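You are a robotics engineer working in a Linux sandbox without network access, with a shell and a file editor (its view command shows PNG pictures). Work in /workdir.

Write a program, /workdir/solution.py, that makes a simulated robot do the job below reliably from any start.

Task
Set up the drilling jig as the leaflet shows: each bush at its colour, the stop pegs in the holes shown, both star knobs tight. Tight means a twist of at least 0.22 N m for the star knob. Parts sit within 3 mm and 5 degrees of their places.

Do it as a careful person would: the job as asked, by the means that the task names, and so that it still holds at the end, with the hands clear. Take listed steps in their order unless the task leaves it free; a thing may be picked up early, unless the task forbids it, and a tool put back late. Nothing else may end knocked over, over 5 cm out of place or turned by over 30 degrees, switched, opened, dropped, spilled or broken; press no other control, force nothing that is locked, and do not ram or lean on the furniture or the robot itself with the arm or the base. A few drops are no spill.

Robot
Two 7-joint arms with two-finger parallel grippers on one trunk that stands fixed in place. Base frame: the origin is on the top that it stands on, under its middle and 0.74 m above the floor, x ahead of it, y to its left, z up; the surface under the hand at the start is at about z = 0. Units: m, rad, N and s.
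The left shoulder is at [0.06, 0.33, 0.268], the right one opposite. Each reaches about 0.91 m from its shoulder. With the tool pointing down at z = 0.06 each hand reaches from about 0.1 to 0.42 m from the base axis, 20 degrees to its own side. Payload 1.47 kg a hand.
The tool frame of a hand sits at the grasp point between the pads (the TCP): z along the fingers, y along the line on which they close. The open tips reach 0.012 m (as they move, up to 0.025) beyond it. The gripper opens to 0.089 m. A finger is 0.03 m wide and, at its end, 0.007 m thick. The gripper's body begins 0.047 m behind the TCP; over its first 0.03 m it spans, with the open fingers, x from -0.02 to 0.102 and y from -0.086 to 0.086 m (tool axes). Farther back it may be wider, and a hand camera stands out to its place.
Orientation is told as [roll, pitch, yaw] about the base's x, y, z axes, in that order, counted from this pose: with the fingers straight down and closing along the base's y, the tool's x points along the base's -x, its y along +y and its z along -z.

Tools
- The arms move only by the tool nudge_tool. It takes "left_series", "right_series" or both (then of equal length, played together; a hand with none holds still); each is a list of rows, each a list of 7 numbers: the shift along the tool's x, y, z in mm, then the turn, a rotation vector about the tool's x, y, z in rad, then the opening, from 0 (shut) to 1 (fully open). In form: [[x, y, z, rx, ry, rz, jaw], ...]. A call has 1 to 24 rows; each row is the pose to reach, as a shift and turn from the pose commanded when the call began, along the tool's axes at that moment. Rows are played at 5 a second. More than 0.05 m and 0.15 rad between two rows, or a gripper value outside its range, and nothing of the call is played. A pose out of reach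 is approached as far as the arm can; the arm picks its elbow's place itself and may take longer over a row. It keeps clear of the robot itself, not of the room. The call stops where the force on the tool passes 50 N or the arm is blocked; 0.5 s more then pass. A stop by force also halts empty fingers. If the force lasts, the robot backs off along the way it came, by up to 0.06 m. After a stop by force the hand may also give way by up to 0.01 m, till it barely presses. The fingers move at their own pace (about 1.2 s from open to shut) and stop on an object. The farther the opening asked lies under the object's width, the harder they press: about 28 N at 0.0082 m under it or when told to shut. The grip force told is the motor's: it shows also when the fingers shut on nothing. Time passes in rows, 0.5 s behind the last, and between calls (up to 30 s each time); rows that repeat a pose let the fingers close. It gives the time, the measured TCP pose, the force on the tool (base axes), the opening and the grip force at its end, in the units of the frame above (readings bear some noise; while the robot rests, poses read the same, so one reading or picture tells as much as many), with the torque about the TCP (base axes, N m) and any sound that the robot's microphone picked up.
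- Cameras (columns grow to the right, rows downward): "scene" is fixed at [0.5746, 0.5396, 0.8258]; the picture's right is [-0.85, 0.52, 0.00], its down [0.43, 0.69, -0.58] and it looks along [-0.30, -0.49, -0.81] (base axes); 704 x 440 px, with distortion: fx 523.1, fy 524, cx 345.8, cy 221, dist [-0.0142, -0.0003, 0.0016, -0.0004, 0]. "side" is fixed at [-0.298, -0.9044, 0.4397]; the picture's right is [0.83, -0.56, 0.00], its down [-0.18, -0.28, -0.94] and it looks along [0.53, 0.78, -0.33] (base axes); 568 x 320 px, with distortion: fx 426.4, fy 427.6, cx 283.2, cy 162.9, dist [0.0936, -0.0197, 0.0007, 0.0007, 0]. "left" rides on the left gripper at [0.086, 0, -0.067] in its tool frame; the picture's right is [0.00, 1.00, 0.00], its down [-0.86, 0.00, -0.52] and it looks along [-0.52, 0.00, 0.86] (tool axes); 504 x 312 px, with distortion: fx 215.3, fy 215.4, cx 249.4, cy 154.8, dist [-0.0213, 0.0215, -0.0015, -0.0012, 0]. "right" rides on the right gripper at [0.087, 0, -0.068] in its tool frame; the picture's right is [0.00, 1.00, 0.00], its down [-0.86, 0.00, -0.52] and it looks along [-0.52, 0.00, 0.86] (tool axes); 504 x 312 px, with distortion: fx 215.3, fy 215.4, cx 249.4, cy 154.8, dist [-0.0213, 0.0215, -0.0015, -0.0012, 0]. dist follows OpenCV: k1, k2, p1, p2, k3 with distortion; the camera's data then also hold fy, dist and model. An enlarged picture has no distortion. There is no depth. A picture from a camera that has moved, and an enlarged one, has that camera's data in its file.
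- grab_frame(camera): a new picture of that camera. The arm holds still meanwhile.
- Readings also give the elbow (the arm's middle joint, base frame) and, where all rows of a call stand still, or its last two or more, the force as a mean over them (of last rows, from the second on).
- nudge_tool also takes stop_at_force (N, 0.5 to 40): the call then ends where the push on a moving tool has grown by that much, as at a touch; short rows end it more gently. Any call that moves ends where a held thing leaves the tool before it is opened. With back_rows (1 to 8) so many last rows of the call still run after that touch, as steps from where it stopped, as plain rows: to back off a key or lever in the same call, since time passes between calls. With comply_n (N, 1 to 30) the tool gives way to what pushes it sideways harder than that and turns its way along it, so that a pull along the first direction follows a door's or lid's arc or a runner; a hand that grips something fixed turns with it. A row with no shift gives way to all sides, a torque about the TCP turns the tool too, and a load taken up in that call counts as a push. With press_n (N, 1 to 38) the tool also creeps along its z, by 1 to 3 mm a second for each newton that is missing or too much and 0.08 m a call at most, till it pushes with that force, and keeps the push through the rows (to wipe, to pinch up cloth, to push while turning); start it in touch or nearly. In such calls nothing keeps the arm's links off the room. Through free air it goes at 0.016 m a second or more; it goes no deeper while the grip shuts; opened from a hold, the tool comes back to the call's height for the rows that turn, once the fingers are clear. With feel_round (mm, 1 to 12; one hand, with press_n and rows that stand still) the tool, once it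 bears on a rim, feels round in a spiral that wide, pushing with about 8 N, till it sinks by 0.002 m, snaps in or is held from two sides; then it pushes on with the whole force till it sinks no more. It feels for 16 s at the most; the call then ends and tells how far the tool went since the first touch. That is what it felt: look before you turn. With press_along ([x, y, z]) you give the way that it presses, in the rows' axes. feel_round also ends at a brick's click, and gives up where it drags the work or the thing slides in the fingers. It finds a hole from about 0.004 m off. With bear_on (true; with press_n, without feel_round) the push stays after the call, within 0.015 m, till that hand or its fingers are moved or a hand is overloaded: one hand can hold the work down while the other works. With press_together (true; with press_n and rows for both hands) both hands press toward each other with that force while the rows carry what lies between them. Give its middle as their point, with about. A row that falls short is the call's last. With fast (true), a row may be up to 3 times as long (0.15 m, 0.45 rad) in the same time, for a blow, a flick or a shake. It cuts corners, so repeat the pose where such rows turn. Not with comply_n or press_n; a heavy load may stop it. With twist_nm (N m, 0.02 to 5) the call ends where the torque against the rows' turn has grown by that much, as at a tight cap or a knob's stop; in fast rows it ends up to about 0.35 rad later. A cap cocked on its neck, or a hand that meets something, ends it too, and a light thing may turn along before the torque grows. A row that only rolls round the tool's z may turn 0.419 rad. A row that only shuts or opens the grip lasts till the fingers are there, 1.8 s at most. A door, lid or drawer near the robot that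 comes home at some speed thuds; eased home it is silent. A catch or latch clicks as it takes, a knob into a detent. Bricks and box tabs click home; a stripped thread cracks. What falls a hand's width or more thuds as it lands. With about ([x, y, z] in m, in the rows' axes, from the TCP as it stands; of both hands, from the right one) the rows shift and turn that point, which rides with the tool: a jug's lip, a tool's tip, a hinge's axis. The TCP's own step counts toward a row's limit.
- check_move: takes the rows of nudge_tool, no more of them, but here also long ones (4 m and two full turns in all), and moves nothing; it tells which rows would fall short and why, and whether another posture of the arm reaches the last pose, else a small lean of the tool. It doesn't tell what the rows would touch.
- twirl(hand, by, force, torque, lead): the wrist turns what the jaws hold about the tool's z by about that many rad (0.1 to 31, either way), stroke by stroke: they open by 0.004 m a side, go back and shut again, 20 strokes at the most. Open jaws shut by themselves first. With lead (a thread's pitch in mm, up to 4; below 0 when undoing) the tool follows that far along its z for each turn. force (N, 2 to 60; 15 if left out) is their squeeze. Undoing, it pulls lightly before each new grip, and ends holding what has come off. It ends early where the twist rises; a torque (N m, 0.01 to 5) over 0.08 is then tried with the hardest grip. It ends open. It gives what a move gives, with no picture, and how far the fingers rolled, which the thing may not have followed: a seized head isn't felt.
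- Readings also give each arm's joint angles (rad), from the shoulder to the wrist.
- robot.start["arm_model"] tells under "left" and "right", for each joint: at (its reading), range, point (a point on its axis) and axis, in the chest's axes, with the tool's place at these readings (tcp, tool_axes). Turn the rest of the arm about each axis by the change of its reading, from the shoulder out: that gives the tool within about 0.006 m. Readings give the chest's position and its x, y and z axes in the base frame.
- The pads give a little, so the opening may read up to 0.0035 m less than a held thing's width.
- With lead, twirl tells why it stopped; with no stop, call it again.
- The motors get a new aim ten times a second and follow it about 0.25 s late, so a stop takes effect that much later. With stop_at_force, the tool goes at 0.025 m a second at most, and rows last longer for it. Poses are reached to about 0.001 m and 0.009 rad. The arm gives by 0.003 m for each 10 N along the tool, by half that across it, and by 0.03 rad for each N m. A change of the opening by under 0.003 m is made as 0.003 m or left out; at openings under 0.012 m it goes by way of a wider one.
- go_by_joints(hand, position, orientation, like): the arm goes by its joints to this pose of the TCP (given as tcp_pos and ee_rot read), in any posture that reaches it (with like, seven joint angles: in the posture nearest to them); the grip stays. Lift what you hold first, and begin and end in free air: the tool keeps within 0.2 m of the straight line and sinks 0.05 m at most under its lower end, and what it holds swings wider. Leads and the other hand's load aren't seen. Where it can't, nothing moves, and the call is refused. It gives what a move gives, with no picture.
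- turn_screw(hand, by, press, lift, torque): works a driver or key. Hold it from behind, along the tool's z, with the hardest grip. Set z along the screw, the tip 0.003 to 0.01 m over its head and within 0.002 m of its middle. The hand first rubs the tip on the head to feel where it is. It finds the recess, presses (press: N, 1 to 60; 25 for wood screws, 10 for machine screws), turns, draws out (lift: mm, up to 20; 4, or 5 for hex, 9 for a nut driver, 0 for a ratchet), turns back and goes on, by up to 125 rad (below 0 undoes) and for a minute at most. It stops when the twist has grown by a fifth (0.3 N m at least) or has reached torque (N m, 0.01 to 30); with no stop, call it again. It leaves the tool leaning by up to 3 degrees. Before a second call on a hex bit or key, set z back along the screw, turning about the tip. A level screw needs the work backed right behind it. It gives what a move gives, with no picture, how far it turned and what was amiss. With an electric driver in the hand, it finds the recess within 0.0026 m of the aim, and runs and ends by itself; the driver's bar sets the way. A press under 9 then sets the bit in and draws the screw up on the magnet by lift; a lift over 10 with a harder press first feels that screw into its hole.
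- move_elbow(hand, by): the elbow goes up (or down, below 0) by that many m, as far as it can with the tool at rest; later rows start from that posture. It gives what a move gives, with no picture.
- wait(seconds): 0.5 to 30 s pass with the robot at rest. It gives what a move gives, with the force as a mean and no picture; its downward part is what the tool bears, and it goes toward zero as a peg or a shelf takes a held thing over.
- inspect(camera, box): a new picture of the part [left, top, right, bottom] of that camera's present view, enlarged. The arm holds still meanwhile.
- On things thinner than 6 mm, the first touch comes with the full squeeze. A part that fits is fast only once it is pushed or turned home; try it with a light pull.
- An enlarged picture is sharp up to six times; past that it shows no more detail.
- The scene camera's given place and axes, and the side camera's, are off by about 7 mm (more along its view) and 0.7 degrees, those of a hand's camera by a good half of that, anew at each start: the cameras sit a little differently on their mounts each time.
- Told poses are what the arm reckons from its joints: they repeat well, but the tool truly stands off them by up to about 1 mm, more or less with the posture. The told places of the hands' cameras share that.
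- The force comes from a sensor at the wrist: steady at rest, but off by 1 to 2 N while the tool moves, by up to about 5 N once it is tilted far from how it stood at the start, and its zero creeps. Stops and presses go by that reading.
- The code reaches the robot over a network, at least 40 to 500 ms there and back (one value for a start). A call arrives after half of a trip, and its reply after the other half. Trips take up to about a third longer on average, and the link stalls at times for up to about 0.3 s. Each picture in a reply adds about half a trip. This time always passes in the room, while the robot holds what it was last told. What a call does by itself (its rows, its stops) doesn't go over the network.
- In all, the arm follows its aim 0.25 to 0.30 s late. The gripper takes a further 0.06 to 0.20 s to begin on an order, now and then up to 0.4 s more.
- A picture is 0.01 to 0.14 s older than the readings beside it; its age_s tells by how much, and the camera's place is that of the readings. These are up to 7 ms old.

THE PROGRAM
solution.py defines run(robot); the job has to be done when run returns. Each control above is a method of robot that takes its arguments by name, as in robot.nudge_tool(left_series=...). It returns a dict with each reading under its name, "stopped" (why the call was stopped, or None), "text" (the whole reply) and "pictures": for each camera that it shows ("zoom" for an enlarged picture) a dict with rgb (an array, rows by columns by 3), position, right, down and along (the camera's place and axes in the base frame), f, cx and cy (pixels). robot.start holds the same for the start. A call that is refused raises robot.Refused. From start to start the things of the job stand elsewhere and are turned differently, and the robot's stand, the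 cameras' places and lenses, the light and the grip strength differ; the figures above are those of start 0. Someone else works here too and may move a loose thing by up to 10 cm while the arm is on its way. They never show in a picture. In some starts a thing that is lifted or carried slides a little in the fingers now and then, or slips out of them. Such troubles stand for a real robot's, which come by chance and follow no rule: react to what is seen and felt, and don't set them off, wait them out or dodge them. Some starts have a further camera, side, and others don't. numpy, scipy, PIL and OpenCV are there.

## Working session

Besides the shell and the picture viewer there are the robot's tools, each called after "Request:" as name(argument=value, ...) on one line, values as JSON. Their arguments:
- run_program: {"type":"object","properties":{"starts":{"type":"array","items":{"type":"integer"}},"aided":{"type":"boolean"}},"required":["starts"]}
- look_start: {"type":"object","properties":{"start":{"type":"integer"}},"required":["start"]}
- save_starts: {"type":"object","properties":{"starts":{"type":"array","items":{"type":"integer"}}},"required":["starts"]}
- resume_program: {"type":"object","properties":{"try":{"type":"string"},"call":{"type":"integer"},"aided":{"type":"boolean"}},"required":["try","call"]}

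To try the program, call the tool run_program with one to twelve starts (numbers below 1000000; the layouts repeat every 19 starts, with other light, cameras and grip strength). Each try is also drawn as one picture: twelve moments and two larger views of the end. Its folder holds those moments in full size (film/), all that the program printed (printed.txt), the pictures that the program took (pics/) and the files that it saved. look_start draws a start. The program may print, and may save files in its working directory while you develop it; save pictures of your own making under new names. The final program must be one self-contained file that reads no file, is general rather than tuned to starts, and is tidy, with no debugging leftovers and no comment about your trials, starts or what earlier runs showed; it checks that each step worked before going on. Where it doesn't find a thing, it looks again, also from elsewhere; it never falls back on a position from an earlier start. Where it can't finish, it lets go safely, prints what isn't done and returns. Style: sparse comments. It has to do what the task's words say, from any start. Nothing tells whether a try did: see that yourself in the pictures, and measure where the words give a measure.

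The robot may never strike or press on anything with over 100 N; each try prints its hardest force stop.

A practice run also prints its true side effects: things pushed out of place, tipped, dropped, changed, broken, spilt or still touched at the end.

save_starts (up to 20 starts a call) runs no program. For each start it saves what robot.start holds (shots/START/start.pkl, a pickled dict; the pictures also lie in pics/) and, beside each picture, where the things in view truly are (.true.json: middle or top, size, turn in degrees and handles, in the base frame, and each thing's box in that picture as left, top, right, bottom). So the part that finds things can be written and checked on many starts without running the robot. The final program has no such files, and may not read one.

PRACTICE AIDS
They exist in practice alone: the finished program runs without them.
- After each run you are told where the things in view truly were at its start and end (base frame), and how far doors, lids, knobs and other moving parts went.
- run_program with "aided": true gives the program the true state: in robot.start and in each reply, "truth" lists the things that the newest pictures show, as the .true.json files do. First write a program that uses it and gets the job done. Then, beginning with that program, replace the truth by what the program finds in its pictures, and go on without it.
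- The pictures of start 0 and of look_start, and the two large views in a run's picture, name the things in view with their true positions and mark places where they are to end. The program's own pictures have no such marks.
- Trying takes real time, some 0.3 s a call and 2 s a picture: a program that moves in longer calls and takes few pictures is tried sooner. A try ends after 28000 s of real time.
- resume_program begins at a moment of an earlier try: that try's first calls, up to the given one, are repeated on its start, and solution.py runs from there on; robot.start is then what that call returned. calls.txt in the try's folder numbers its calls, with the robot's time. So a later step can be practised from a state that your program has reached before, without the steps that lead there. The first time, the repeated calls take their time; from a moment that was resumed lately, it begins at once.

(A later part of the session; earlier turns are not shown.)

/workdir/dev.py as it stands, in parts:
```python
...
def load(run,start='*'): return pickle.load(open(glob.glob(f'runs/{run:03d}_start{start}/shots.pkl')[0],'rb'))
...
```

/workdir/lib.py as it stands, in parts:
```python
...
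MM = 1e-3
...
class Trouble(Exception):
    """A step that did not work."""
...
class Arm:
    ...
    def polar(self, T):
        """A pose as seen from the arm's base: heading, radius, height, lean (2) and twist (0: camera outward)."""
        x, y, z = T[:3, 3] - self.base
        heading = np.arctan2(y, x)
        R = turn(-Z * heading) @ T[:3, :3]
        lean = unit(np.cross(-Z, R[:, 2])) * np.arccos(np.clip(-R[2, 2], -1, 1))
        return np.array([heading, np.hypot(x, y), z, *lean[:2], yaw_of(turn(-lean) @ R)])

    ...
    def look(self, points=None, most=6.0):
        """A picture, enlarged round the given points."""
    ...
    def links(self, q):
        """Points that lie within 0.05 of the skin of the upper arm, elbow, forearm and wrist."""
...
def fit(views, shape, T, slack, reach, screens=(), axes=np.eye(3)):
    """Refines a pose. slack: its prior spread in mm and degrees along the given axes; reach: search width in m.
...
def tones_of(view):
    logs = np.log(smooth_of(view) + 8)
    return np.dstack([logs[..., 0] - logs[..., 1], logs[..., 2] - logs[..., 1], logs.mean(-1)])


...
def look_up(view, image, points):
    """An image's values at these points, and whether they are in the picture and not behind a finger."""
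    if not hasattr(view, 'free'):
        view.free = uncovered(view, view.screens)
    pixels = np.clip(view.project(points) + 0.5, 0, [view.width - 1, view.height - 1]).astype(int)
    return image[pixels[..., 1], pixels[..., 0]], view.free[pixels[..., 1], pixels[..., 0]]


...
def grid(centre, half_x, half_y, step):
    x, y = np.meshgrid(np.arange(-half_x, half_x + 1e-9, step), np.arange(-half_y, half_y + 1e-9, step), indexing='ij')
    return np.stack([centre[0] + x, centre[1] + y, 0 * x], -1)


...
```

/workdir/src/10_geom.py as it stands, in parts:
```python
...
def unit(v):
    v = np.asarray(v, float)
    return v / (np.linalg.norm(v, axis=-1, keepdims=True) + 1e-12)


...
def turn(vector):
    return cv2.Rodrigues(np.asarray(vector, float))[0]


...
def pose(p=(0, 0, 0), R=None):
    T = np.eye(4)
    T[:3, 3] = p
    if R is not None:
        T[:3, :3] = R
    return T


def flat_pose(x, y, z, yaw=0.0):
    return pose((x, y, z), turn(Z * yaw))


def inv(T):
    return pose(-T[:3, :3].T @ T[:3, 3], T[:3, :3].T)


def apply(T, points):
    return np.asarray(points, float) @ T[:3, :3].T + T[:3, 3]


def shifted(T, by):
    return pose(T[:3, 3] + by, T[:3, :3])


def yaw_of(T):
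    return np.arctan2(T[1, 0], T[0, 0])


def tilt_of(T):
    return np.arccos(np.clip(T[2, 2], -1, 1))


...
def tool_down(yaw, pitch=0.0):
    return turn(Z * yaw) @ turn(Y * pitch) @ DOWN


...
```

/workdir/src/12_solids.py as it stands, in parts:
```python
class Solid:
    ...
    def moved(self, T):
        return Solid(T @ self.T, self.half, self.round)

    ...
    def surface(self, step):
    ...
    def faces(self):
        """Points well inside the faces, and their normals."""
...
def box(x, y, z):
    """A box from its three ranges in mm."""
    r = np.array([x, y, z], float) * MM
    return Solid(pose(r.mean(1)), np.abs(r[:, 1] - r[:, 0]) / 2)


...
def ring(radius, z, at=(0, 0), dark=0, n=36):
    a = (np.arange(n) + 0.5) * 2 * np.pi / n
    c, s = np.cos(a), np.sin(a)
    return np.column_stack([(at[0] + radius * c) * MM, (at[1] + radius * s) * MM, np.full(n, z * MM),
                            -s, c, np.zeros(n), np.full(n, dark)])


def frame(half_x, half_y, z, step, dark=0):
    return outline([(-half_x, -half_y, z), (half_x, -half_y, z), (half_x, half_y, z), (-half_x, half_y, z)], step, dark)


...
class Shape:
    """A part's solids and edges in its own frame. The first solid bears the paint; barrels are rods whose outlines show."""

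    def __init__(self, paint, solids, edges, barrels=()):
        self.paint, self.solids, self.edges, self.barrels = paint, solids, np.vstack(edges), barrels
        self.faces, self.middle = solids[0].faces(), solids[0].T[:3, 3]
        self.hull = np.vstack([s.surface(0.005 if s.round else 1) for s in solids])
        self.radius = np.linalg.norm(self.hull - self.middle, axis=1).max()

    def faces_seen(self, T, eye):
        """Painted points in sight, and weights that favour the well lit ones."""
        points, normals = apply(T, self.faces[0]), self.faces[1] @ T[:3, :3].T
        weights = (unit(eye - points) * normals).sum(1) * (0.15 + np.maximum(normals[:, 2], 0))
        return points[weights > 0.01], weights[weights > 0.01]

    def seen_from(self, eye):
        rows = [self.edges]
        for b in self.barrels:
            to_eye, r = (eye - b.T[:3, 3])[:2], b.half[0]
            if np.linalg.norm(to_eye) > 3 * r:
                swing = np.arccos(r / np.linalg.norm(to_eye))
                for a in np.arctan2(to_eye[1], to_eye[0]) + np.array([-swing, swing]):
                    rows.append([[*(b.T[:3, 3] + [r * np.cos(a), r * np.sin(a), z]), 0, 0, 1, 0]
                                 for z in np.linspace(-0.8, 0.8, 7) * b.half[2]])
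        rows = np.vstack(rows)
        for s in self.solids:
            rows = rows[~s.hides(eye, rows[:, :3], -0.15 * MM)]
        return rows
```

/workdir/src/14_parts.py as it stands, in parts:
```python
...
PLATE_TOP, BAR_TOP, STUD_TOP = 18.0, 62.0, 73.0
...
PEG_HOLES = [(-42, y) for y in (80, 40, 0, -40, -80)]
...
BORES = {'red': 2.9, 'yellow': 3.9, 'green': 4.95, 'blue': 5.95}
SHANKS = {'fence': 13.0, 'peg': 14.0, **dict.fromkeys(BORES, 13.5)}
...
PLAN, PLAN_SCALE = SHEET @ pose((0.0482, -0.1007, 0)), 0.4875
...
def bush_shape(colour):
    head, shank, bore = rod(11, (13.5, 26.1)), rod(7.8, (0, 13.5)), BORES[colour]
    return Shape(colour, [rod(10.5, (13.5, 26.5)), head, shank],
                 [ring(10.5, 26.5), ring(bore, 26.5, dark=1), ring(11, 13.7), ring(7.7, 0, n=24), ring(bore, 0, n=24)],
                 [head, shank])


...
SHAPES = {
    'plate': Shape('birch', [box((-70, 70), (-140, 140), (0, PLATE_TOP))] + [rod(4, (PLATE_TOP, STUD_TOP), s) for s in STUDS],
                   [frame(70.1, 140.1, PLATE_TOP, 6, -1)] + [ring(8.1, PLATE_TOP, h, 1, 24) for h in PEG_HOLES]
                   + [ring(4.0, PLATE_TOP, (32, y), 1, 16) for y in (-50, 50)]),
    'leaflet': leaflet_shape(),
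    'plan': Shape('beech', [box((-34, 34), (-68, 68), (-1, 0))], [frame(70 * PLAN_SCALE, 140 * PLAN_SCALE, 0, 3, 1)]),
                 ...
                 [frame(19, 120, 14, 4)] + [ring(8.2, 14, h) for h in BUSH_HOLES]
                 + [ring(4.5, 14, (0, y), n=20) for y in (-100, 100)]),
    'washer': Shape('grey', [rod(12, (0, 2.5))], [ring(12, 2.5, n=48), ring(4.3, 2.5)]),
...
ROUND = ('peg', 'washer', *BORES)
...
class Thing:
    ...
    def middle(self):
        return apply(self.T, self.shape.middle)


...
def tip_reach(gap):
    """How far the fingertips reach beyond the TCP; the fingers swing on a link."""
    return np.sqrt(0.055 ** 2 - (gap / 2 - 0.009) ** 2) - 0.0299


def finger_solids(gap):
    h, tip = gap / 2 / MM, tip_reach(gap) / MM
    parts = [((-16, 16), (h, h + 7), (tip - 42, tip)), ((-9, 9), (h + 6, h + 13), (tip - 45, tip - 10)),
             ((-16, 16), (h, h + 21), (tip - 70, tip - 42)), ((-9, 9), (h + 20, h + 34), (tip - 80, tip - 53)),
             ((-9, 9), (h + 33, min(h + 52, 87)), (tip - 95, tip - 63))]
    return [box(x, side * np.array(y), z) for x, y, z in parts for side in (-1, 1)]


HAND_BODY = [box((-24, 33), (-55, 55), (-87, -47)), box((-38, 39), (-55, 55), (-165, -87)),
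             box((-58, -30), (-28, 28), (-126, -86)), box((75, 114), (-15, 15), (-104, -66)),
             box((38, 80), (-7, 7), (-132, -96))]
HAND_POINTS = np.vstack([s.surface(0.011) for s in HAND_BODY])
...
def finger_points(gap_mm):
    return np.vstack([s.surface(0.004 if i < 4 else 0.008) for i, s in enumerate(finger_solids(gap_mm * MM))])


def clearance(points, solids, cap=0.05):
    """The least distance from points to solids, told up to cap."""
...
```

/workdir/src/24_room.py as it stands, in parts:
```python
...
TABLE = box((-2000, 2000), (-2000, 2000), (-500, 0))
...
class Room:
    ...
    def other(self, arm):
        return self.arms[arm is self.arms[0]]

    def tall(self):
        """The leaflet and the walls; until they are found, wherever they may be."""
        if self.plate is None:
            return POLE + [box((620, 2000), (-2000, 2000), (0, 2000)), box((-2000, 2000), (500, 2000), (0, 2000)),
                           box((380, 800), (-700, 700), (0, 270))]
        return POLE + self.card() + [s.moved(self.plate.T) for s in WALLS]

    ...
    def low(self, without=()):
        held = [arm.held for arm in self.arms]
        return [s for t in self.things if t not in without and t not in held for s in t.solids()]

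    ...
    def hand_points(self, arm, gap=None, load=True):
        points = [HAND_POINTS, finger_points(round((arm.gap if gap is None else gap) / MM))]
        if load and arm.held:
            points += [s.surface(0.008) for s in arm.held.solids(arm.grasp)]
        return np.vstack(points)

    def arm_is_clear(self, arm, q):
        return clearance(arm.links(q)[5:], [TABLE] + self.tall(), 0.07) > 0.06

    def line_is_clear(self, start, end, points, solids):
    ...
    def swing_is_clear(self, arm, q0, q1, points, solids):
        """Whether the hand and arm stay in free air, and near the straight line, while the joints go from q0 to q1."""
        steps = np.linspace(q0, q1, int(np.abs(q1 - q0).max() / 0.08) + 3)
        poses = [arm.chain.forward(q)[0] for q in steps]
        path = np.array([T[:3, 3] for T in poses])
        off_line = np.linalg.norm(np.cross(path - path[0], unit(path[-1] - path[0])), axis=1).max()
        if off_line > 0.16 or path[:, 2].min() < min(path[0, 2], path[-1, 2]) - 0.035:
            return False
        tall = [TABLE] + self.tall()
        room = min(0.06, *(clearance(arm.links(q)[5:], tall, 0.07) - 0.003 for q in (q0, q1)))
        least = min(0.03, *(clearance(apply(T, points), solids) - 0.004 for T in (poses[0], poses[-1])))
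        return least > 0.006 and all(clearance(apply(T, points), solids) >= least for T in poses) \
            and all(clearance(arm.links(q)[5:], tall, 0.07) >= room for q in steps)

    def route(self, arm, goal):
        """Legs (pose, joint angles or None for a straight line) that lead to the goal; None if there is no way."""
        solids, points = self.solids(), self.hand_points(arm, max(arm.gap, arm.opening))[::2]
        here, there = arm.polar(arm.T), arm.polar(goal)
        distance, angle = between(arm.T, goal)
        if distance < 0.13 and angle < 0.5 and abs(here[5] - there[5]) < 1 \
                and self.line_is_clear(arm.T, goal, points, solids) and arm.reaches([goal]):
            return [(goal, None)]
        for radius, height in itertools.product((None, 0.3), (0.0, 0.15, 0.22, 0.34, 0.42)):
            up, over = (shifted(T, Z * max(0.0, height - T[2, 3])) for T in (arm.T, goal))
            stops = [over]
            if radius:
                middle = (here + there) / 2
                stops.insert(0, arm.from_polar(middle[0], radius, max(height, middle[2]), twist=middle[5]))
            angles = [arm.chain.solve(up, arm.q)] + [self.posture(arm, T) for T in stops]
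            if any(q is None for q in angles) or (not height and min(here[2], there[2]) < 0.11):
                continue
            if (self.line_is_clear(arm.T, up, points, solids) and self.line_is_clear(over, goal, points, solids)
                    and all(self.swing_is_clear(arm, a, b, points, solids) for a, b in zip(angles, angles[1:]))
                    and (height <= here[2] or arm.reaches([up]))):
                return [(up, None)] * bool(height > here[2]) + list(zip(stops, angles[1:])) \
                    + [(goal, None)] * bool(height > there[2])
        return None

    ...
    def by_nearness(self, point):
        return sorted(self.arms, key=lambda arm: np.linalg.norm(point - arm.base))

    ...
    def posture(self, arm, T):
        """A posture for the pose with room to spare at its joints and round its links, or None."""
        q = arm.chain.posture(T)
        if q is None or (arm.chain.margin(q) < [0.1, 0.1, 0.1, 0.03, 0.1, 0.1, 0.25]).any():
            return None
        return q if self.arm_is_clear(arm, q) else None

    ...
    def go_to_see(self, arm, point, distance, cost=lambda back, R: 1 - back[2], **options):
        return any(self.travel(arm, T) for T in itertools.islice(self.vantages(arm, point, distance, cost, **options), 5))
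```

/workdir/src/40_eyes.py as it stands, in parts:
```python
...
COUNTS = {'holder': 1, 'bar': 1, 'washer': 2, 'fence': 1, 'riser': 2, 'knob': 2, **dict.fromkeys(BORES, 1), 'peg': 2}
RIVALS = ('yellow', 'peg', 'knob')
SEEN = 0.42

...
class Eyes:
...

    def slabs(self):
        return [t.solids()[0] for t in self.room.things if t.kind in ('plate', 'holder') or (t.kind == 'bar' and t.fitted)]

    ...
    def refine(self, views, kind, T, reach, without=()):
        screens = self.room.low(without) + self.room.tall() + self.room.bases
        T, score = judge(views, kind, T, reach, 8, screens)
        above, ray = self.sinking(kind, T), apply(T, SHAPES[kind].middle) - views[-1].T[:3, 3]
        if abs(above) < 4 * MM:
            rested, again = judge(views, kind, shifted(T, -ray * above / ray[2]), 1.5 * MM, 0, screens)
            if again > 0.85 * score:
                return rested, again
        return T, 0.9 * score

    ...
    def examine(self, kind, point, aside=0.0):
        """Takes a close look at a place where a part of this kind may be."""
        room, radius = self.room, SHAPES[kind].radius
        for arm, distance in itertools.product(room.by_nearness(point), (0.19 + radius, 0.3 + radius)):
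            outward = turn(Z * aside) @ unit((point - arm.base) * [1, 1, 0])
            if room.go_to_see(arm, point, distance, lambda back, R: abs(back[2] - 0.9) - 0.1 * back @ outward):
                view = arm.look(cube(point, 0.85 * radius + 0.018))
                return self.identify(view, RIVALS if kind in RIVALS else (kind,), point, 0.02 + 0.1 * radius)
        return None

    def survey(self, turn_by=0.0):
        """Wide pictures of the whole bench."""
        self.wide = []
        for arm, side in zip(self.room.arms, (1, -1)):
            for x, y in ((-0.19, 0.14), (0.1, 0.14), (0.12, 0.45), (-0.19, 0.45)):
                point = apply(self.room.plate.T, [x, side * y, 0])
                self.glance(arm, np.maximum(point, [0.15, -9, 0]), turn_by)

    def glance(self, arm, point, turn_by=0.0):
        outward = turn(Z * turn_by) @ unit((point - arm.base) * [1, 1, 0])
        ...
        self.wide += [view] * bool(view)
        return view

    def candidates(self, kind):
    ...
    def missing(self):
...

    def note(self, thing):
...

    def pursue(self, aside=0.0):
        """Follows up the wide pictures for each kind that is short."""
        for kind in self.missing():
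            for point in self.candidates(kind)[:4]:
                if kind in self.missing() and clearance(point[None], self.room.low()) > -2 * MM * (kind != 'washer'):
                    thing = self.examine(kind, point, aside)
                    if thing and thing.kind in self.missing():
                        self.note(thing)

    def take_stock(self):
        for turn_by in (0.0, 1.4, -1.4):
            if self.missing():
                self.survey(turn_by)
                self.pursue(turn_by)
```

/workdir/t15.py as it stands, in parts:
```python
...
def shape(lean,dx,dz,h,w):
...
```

View /workdir/tmp/a.png

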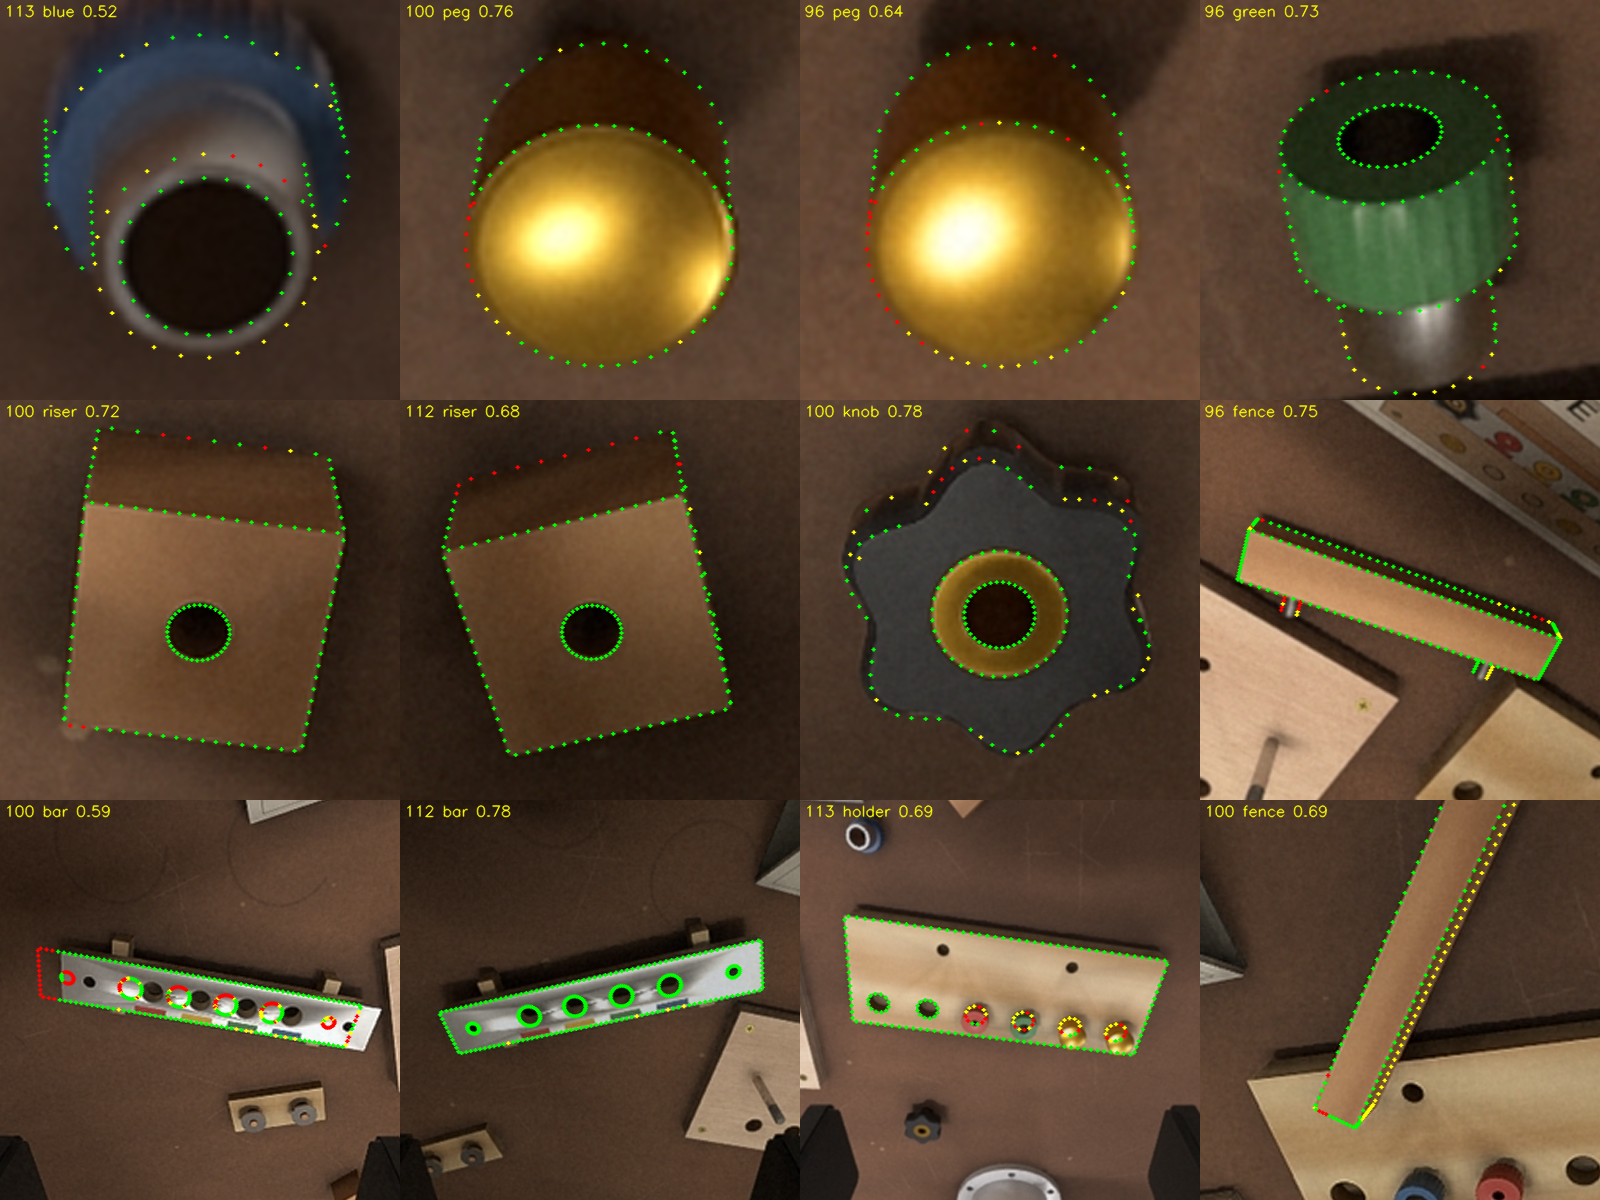

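```bash
cd /workdir && python3 - <<'E'
def sub(f,*pairs):
    s=open(f).read()
    for a,b in zip(pairs[::2],pairs[1::2]):
        assert s.count(a)==1,(f,a,s.count(a))
        s=s.replace(a,b)
    open(f,'w').write(s)
open('edit.py','w').write('''def sub(f,*pairs):
    s=open(f).read()
    for a,b in zip(pairs[::2],pairs[1::2]):
        assert s.count(a)==1,(f,a,s.count(a))
        s=s.replace(a,b)
    open(f,'w').write(s)
''')
sub('src/12_solids.py','''    """A part's solids and edges in its own frame. The first solid bears the paint; barrels are rods whose outlines show."""

    def __init__(self, paint, solids, edges, barrels=()):''','''    """A part's solids and edges in its own frame. Barrels are rods whose outlines show; the coat bears the paint."""

    def __init__(self, paint, solids, edges, barrels=(), coat=None):''',
'self.faces, self.middle = solids[0].faces(), solids[0].T[:3, 3]','self.faces, self.middle = (coat or solids[0]).faces(), solids[0].T[:3, 3]')
sub('src/14_parts.py',"+ [ring(4.5, 14, (0, y), n=20) for y in (-100, 100)]),","+ [ring(4.5, 14, (0, y), n=20) for y in (-100, 100)], coat=box((-11.9, 11.9), (-140, 140), (0, 14))),",
"ring(7.7, 0, n=24), ring(bore, 0, n=24)]","ring(7.2, 0, n=24), ring(bore, 0, dark=1, n=24)]")
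sub('src/10_geom.py','''def yaw_of(T):''','''def backed(T, by):
    """A tool pose drawn back along its own axis."""
    return shifted(T, -by * T[:3, 2])


def yaw_of(T):''')
sub('src/24_room.py','''    def arm_is_clear(self, arm, q):
        return clearance(arm.links(q)[5:], [TABLE] + self.tall(), 0.07) > 0.06
''','''    def hand_solids(self, arm):
        own = HAND_BODY + finger_solids(arm.gap) + (arm.held.solids(arm.grasp) if arm.held else [])
        return [s.moved(arm.T) for s in own]

    def bars(self, arm):
        """What the arm's links have to keep away from."""
        return [TABLE] + self.tall() + [s for s in self.bases if s.distance(arm.base) > 0.1]
''',
"        tall = [TABLE] + self.tall()\n","        tall = self.bars(arm)\n",
"solids, points = self.solids(), self.hand_points(arm, max(arm.gap, arm.opening))[::2]","solids = self.solids() + self.hand_solids(self.other(arm))\n        points = self.hand_points(arm, max(arm.gap, arm.opening) if arm.held is None else arm.gap)[::2]",
"return q if self.arm_is_clear(arm, q) else None","return q if clearance(arm.links(q)[5:], self.bars(arm), 0.07) > 0.06 else None")
sub('src/40_eyes.py',
"RIVALS = ('yellow', 'peg', 'knob')\nSEEN = 0.42","RIVALS = ('yellow', 'peg', 'knob', 'washer')\nSEEN, SURE = 0.42, 0.66",
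'''    def slabs(self):''','''    def read_leaflet(self):
        """The holes that the leaflet's view from above shows pegs in."""
        room, expected = self.room, self.room.leaflet @ PLAN
        for (x, distance), arm in itertools.product(((-0.6, 0.3), (-0.4, 0.36), (-0.75, 0.42)), room.by_nearness(expected[:3, 3])):
            if room.go_to_see(arm, expected[:3, 3], distance, lambda back, R: np.linalg.norm(back - [x, 0, 0.8]), pitches=(0.0, -0.2)):
                view = arm.look(apply(expected, SHAPES['plan'].hull * 1.4))
                T, score = fit([view], SHAPES['plan'], expected, (6, 6, 3, 1, 1, 2), 0.009, axes=expected[:3, :3])
                discs = np.array([ring(4, 0, hole, n=8)[:, :3] for hole in PEG_HOLES]) * PLAN_SCALE
                tones, seen = look_up(view, tones_of(view), apply(T, discs))
                blueness = tones[..., 1].mean(1)
                order = np.argsort(blueness)
                log('plan', score, (inv(expected) @ T)[:3, 3] * 1e3, blueness)
                if score > 0.6 and seen.all() and blueness[order[2]] - blueness[order[1]] > 0.15:
                    return [PEG_HOLES[i] for i in sorted(order[:2])]
        raise Trouble('the leaflet could not be read')

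    def slabs(self):''',
"        if abs(above) < 4 * MM:","        if above < 4 * MM:",
"            if again > 0.85 * score:","            if again > 0.85 * score or above < -4 * MM:",
'''        for arm, distance in itertools.product(room.by_nearness(point), (0.19 + radius, 0.3 + radius)):
            outward = turn(Z * aside) @ unit((point - arm.base) * [1, 1, 0])
            if room.go_to_see(arm, point, distance, lambda back, R: abs(back[2] - 0.9) - 0.1 * back @ outward):
''','''        for arm, distance in itertools.product(room.by_nearness(point), np.array([0.19, 0.3, 0.42]) + radius):
            outward = turn(Z * aside) @ unit((point - arm.base) * [1, 1, 0])
            if room.go_to_see(arm, point, distance, lambda back, R: abs(back[2] - 0.9) - 0.3 * back @ outward,
                              pitches=(-0.25, 0.0, 0.2, 0.4)):
''',
'''    def pursue(self, aside=0.0):
        """Follows up the wide pictures for each kind that is short."""
        for kind in self.missing():
            for point in self.candidates(kind)[:4]:
                if kind in self.missing() and clearance(point[None], self.room.low()) > -2 * MM * (kind != 'washer'):
                    thing = self.examine(kind, point, aside)
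                    if thing and thing.kind in self.missing():
                        self.note(thing)

    def take_stock(self):
        for turn_by in (0.0, 1.4, -1.4):
            if self.missing():
                self.survey(turn_by)
                self.pursue(turn_by)
''','''    def confirmed(self, thing, aside, enough):
        """A doubtful find counts once a look from another side agrees with it."""
        if thing is None or thing.score > SURE:
            return thing
        again = self.examine(thing.kind, thing.middle, aside + 1.7)
        if again is None or again.score > SURE:
            return again
        agree = again.kind == thing.kind and np.linalg.norm(again.middle - thing.middle) < 0.006
        return max(thing, again, key=lambda t: t.score) if agree and thing.score + again.score > 2 * enough else None

    def pursue(self, aside=0.0, enough=0.53):
        """Follows up the wide pictures for each kind that is short."""
        for kind in self.missing():
            for point in self.candidates(kind)[:6] if kind in self.missing() else []:
                if kind in self.missing() and clearance(point[None], self.room.low()) > -2 * MM * (kind != 'washer'):
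                    thing = self.confirmed(self.examine(kind, point, aside), aside, enough)
                    if thing and thing.kind in self.missing():
                        self.note(thing)

    def take_stock(self, near=None):
        """Looks for the parts that are short, first round a place where one was lost."""
        for turn_by in (0.0, 2.0) if near is not None else ():
            if self.missing():
                self.wide = []
                any(self.glance(arm, near * [1, 1, 0], turn_by) for arm in self.room.by_nearness(near))
                self.pursue(turn_by)
        for turn_by, enough in ((0.0, 0.53), (1.4, 0.5), (-1.4, 0.45)):
            if self.missing():
                self.survey(turn_by)
                self.pursue(turn_by, enough)
''')
E
cat > src/50_grips.py <<'E'
# ---------------------------------------------------------------- grips

# Per kind, in mm: width between the pads, height of the grip on the part, its usual and its least depth from the tips.
HOLDS = {'fence': (18, 27, 9, 4), 'riser': (36, 22, 12, 5), 'bar': (38, 7, 6, 4), 'washer': (24, 1.25, 3.25, 0.3),
         'knob': (35, 18.5, 9.5, 4), 'peg': (22, 23, 6.5, 3), **dict.fromkeys(BORES, (22, 20, 4.8, 3))}
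TURNS = {'fence': 2, 'bar': 1, 'riser': 4, 'knob': 6}


class Grip:
    """A tool pose in the part's frame. The part's point centre lies deep from the tips and across from the pads' middle."""

    def __init__(self, cost, width, R, centre, deep, across=0.0):
        self.cost, self.width = cost, width * MM
        self.T = pose(np.array(centre) * MM - R @ [across * MM, 0, tip_reach(self.width) - deep * MM], R)


def lean_of(grasp):
    """The angle between the tool's axis and the part's."""
    return np.pi - tilt_of(grasp)


def variants(kind, T):
    n = TURNS.get(kind, 24)
    return [T @ flat_pose(0, 0, 0, 2 * np.pi * k / n) for k in range(n)]


def upper_grips(kind):
    """Grips that leave the part's underside free."""
    width, height, usual, least = HOLDS[kind]
    styles = [(0.0, 0, 0), (0.25, 0, 7), (0.25, 0, -7)]
    styles += [(2.5 * lean + 0.1 * (not across), s * lean, -s * across)
               for lean in (0.15, 0.3, 0.45, 0.65, 0.9) for s in (-1, 1) for across in (8, 0)]
    yaws = {'fence': (np.pi / 2,), 'bar': (np.pi / 2, -np.pi / 2)}.get(kind, (0.0,))
    places = (0, -25, 25, -50, 50) if kind in ('fence', 'bar') else (0,)
    return [Grip(cost + abs(along) / 45 + 0.4 * (deep < usual), width, tool_down(yaw, lean), (0, along, height), deep, across)
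            for (cost, lean, across), yaw, along, deep in itertools.product(styles, yaws, places, (usual, least))]


def lower_grips(kind):
    """Grips on a part that has tipped, which leave its top free for the other hand."""
    if kind == 'fence':
        return [Grip(0.3 * abs(lean), width, R @ turn(Z * flip) @ turn(Y * lean), (0, along, height), deep)
                for width, R, height, deep in ((24, turn(Y * np.pi / 2) @ turn(Z * np.pi / 2), 25, 5), (18, turn(Z * np.pi / 2), 17, 5))
                for flip in (0, np.pi) for along in (-25, 25) for lean in (0, -0.3, 0.3)]
    if kind in ('bar', 'washer'):
        return []
    width, height, deep = (36, 7, 8) if kind == 'riser' else (16, 5, 5)
    grips = [Grip(0.0, width, turn(Y * lean), (0, 0, height), deep) for lean in (0, -0.3, 0.3)]
    return grips + [Grip(abs(lean - 1.45), width, tool_down(0, s * lean), (0, 0, height), deep, s * across)
                    for s in (-1, 1) for lean, across in ((1.34, 10), (1.57, 10), (1.9, 10), (2.2, 10))]


GRIPS = {kind: sorted(upper_grips(kind), key=lambda grip: grip.cost) for kind in HOLDS}
PASSES = {kind: lower_grips(kind) for kind in HOLDS}


class Planner:
    """Chooses the arm, the grip and the places for a part."""

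    def __init__(self, room):
        self.room = room

    def hand_room(self, T, gap, solids):
        """Free space round the hand at a pose and on its way there; the body counts as needing 5 mm more."""
        fingers, least = finger_points(round(gap / MM)), 0.012
        for at in (T, backed(T, 0.02), backed(T, 0.05), shifted(T, Z * 0.02)):
            least = min(clearance(apply(at, fingers), solids, least), clearance(apply(at, HAND_POINTS), solids, least + 0.005) - 0.005)
            if least < 0:
                break
        return least

    def stands(self, arm, poses, tool, gaps, solids):
        """(cost, part's pose, opening) for those of the part's poses at which the arm can hold it so, best first."""
        found = []
        for T in poses:
            _, radius, _, lean_x, lean_y, twist = arm.polar(T @ tool)
            if abs(twist) < 2.7 and np.hypot(lean_x, lean_y) < 1.15:
                room, gap = max((self.hand_room(T @ tool, g, solids) + 0.15 * g, g) for g in gaps)
                room -= 0.15 * gap
                cost = 1.2 * np.exp(-room / 0.002) + 0.1 * (twist / 2) ** 4 + 30 * (max(gaps) - gap) + 2 * max(0.0, radius - 0.45)
                if room > 0.7 * MM:
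                    found.append((cost + 0.5 * np.hypot(lean_x, lean_y), T, gap))
        for option in sorted(found, key=lambda option: option[0]):
            if all(self.room.posture(arm, backed(option[1] @ tool, by)) is not None for by in (0.0, 0.05)):
                yield option

    def picks(self, arm, thing, grip, T=None):
        return self.stands(arm, variants(thing.kind, thing.T if T is None else T), grip.T,
                           (grip.width + 0.008, grip.width + 0.014), self.room.solids([thing]))

    def places(self, arm, thing, tool, width, T):
        return self.stands(arm, variants(thing.kind, T), tool, (width + 0.006,), self.room.solids([thing]))

    def seats(self, arm, thing, tool, width, goal):
        """Ways to put the part in its seat with this grasp. A knob has to be held squarely, to be turned."""
        off_axis = np.hypot(*tool[:2, 3]) > 3 * MM and thing.kind == 'knob'
        if off_axis or lean_of(tool) > {'knob': 0.06, 'washer': 0.1}.get(thing.kind, 0.5):
            return iter(())
        return self.places(arm, thing, tool, width, shifted(goal, Z * EARLY.get(thing.kind, 0) * MM))

    def plans(self, thing, goal):
        """(arm, grip, part's pose, opening) to take a part by, best first. Grips that need a second one count as dear."""
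        found = []
        for grip in GRIPS[thing.kind]:
            if sum(plan[0] < grip.cost + 0.1 for plan in found) >= 4:
                break
            for arm in self.room.arms:
                picks = list(itertools.islice(self.picks(arm, thing, grip), 2))
                if picks:
                    then = next(self.seats(arm, thing, grip.T, grip.width, goal), (1.6,))[0]
                    found += [(grip.cost + cost + then, arm, grip, T, gap) for cost, T, gap in picks]
        for grip, arm in itertools.product(PASSES[thing.kind] * bool(tilt_of(thing.T) > 0.6), self.room.arms):
            for cost, T, gap in itertools.islice(self.picks(arm, thing, grip), 2):
                found.append((PASS_COST + grip.cost + cost, arm, grip, T, gap))
        found.sort(key=lambda plan: plan[0])
        log('plans', thing.kind, len(found), [(round(c, 2), a.side[0], round(g.cost, 2), round(lean_of(g.T), 2), round(gap * 1e3)) for c, a, g, T, gap in found[:4]])
        return [plan[1:] for plan in found]

    def resting_places(self, arm, goal):
        """Free places on the bench for the held part, from which it can go straight to its seat."""
        thing, room = arm.held, self.room
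        solids = room.solids()[1:]
        spots = grid((0.3, 0), 0.16, 0.52, 0.02).reshape(-1, 3)
        free = np.min([s.distance(spots + Z * 0.005) for s in solids], axis=0) - min(thing.shape.radius, 0.03)
        cost = 30 * np.maximum(0.075 - free, 0) + np.linalg.norm(spots - goal[:3, 3], axis=1)
        for spot in spots[np.argsort(cost)[:240:3]]:
            for yaw in (0, 0.8, 1.6, 2.4) if thing.kind in ('fence', 'bar') else (0,):
                T = flat_pose(*spot, yaw)
                if clearance(np.vstack([s.surface(0.01) for s in thing.solids(T)]), solids) < 0.02:
                    continue
                place = next(self.places(arm, thing, inv(arm.grasp), arm.gap, T), None)
                if place and any(next(self.picks(other, thing, grip, place[1]), None)
                                 and next(self.seats(other, thing, grip.T, grip.width, goal), None)
                                 for grip in GRIPS[thing.kind][:2] for other in room.arms):
                    yield place[1]

    def meetings(self, giver, taker):
        """(part's pose in the air, taker's tool in the part's frame, its width) for a hand-over."""
        thing, room, give = giver.held, self.room, inv(giver.grasp)
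        hand = [s.moved(give) for s in HAND_BODY + finger_solids(giver.gap) + finger_solids(giver.gap + 0.012)]
        options = []
        for grip in GRIPS[thing.kind]:
            for T in variants(thing.kind, np.eye(4))[::3 if thing.kind in ROUND else 1] if lean_of(grip.T) < 0.01 else ():
                free = self.hand_room(T @ grip.T, grip.width + 0.012, hand)
                if free > 1.5 * MM:
                    options.append((0.5 * grip.cost + 2 * np.exp(-free / 0.005), T @ grip.T, grip.width))
        solids, across = room.solids(), unit(taker.base - giver.base)
        for _, take, width in sorted(options, key=lambda option: option[0])[:8]:
            apart = unit(give[:3, 2] - take[:3, 2])
            down = unit(np.cross(apart, np.cross(give[:3, 2] + take[:3, 2] + 0.05 * give[:3, 0], apart)))
            for roll, point in itertools.product((0, -0.5, 0.5, 1.57, -1.57, 3.14), ((0.3, 0, 0.3), (0.36, 0, 0.38))):
                R = np.column_stack([across, -Z, np.cross(across, -Z)]) @ np.array([apart, down, np.cross(apart, down)])
                T = pose(point, turn(Y * roll) @ R)
                if all(clearance(apply(at, HAND_POINTS), solids) > 0.04 and room.posture(arm, at) is not None
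                       for arm, tool in ((giver, give), (taker, take)) for at in (T @ tool, backed(T @ tool, 0.08))):
                    yield T, take, width
                    break
E
git -C /workdir status >/dev/null 2>&1 || git init -q /workdir; printf 'runs\nshots\ntmp\n__pycache__\nstart0\n*.pkl\n*.png\n' > .gitignore; mv src/50_handle.py exp/old_handle.py
python3 - <<'E'
from edit import sub
sub('/workdir/src/50_grips.py',"TURNS = {'fence': 2, 'bar': 1, 'riser': 4, 'knob': 6}\n","""TURNS = {'fence': 2, 'bar': 1, 'riser': 4, 'knob': 6}
# In mm above its seat: where a part first meets what it goes into or onto, and where the fingers let go of it.
ENTRIES = {'riser': STUD_TOP - PLATE_TOP, 'bar': STUD_TOP - 48, 'washer': STUD_TOP - BAR_TOP,
           'knob': STUD_TOP - BAR_TOP - 2.5, **SHANKS}
EARLY = {'washer': 4, 'peg': 4, **dict.fromkeys(BORES, 4)}
PASS_COST = 3.0
""")
E
./mk
cat > t18.py <<'E'
from t16 import *
import json
def truth_all(st):
    T={}
    for f in glob.glob(f'shots/{st}/pics/*.true.json'):
        d=json.load(open(f)); d=d if isinstance(d,list) else d.get('things',d)
        for t in d: T[(t['name'],tuple(t['centre']))]=t
    return list(T.values())
if __name__=='__main__':
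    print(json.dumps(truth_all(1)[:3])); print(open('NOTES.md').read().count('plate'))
    for st in range(19): print(st,len(truth_all(st)),end='; ')
E
python3 t18.py
```

```text
1464 solution.py
[{"name": "pinned fence", "centre": [0.361, -0.116, 0.009], "size": [0.15, 0.018, 0.037], "yaw": 104.0, "tilt": 90, "foot_top_z": [0.0, 0.018], "box": [86, 52, 184, 99]}, {"name": "red drill bush", "centre": [0.216, -0.32, 0.013], "size": [0.022, 0.022, 0.026], "yaw": -106.0, "tilt": 0, "foot_top_z": [0.0, 0.027]}, {"name": "yellow drill bush", "centre": [0.209, -0.175, 0.013], "size": [0.022, 0.022, 0.026], "yaw": 61.0, "tilt": 0, "foot_top_z": [0.0, 0.027]}]
6
0 16; 1 16; 2 16; 3 16; 4 16; 5 16; 6 16; 7 16; 8 16; 9 16; 10 16; 11 16; 12 16; 13 16; 14 16; 15 16; 16 16; 17 16; 18 16; bash: git: command not found
```

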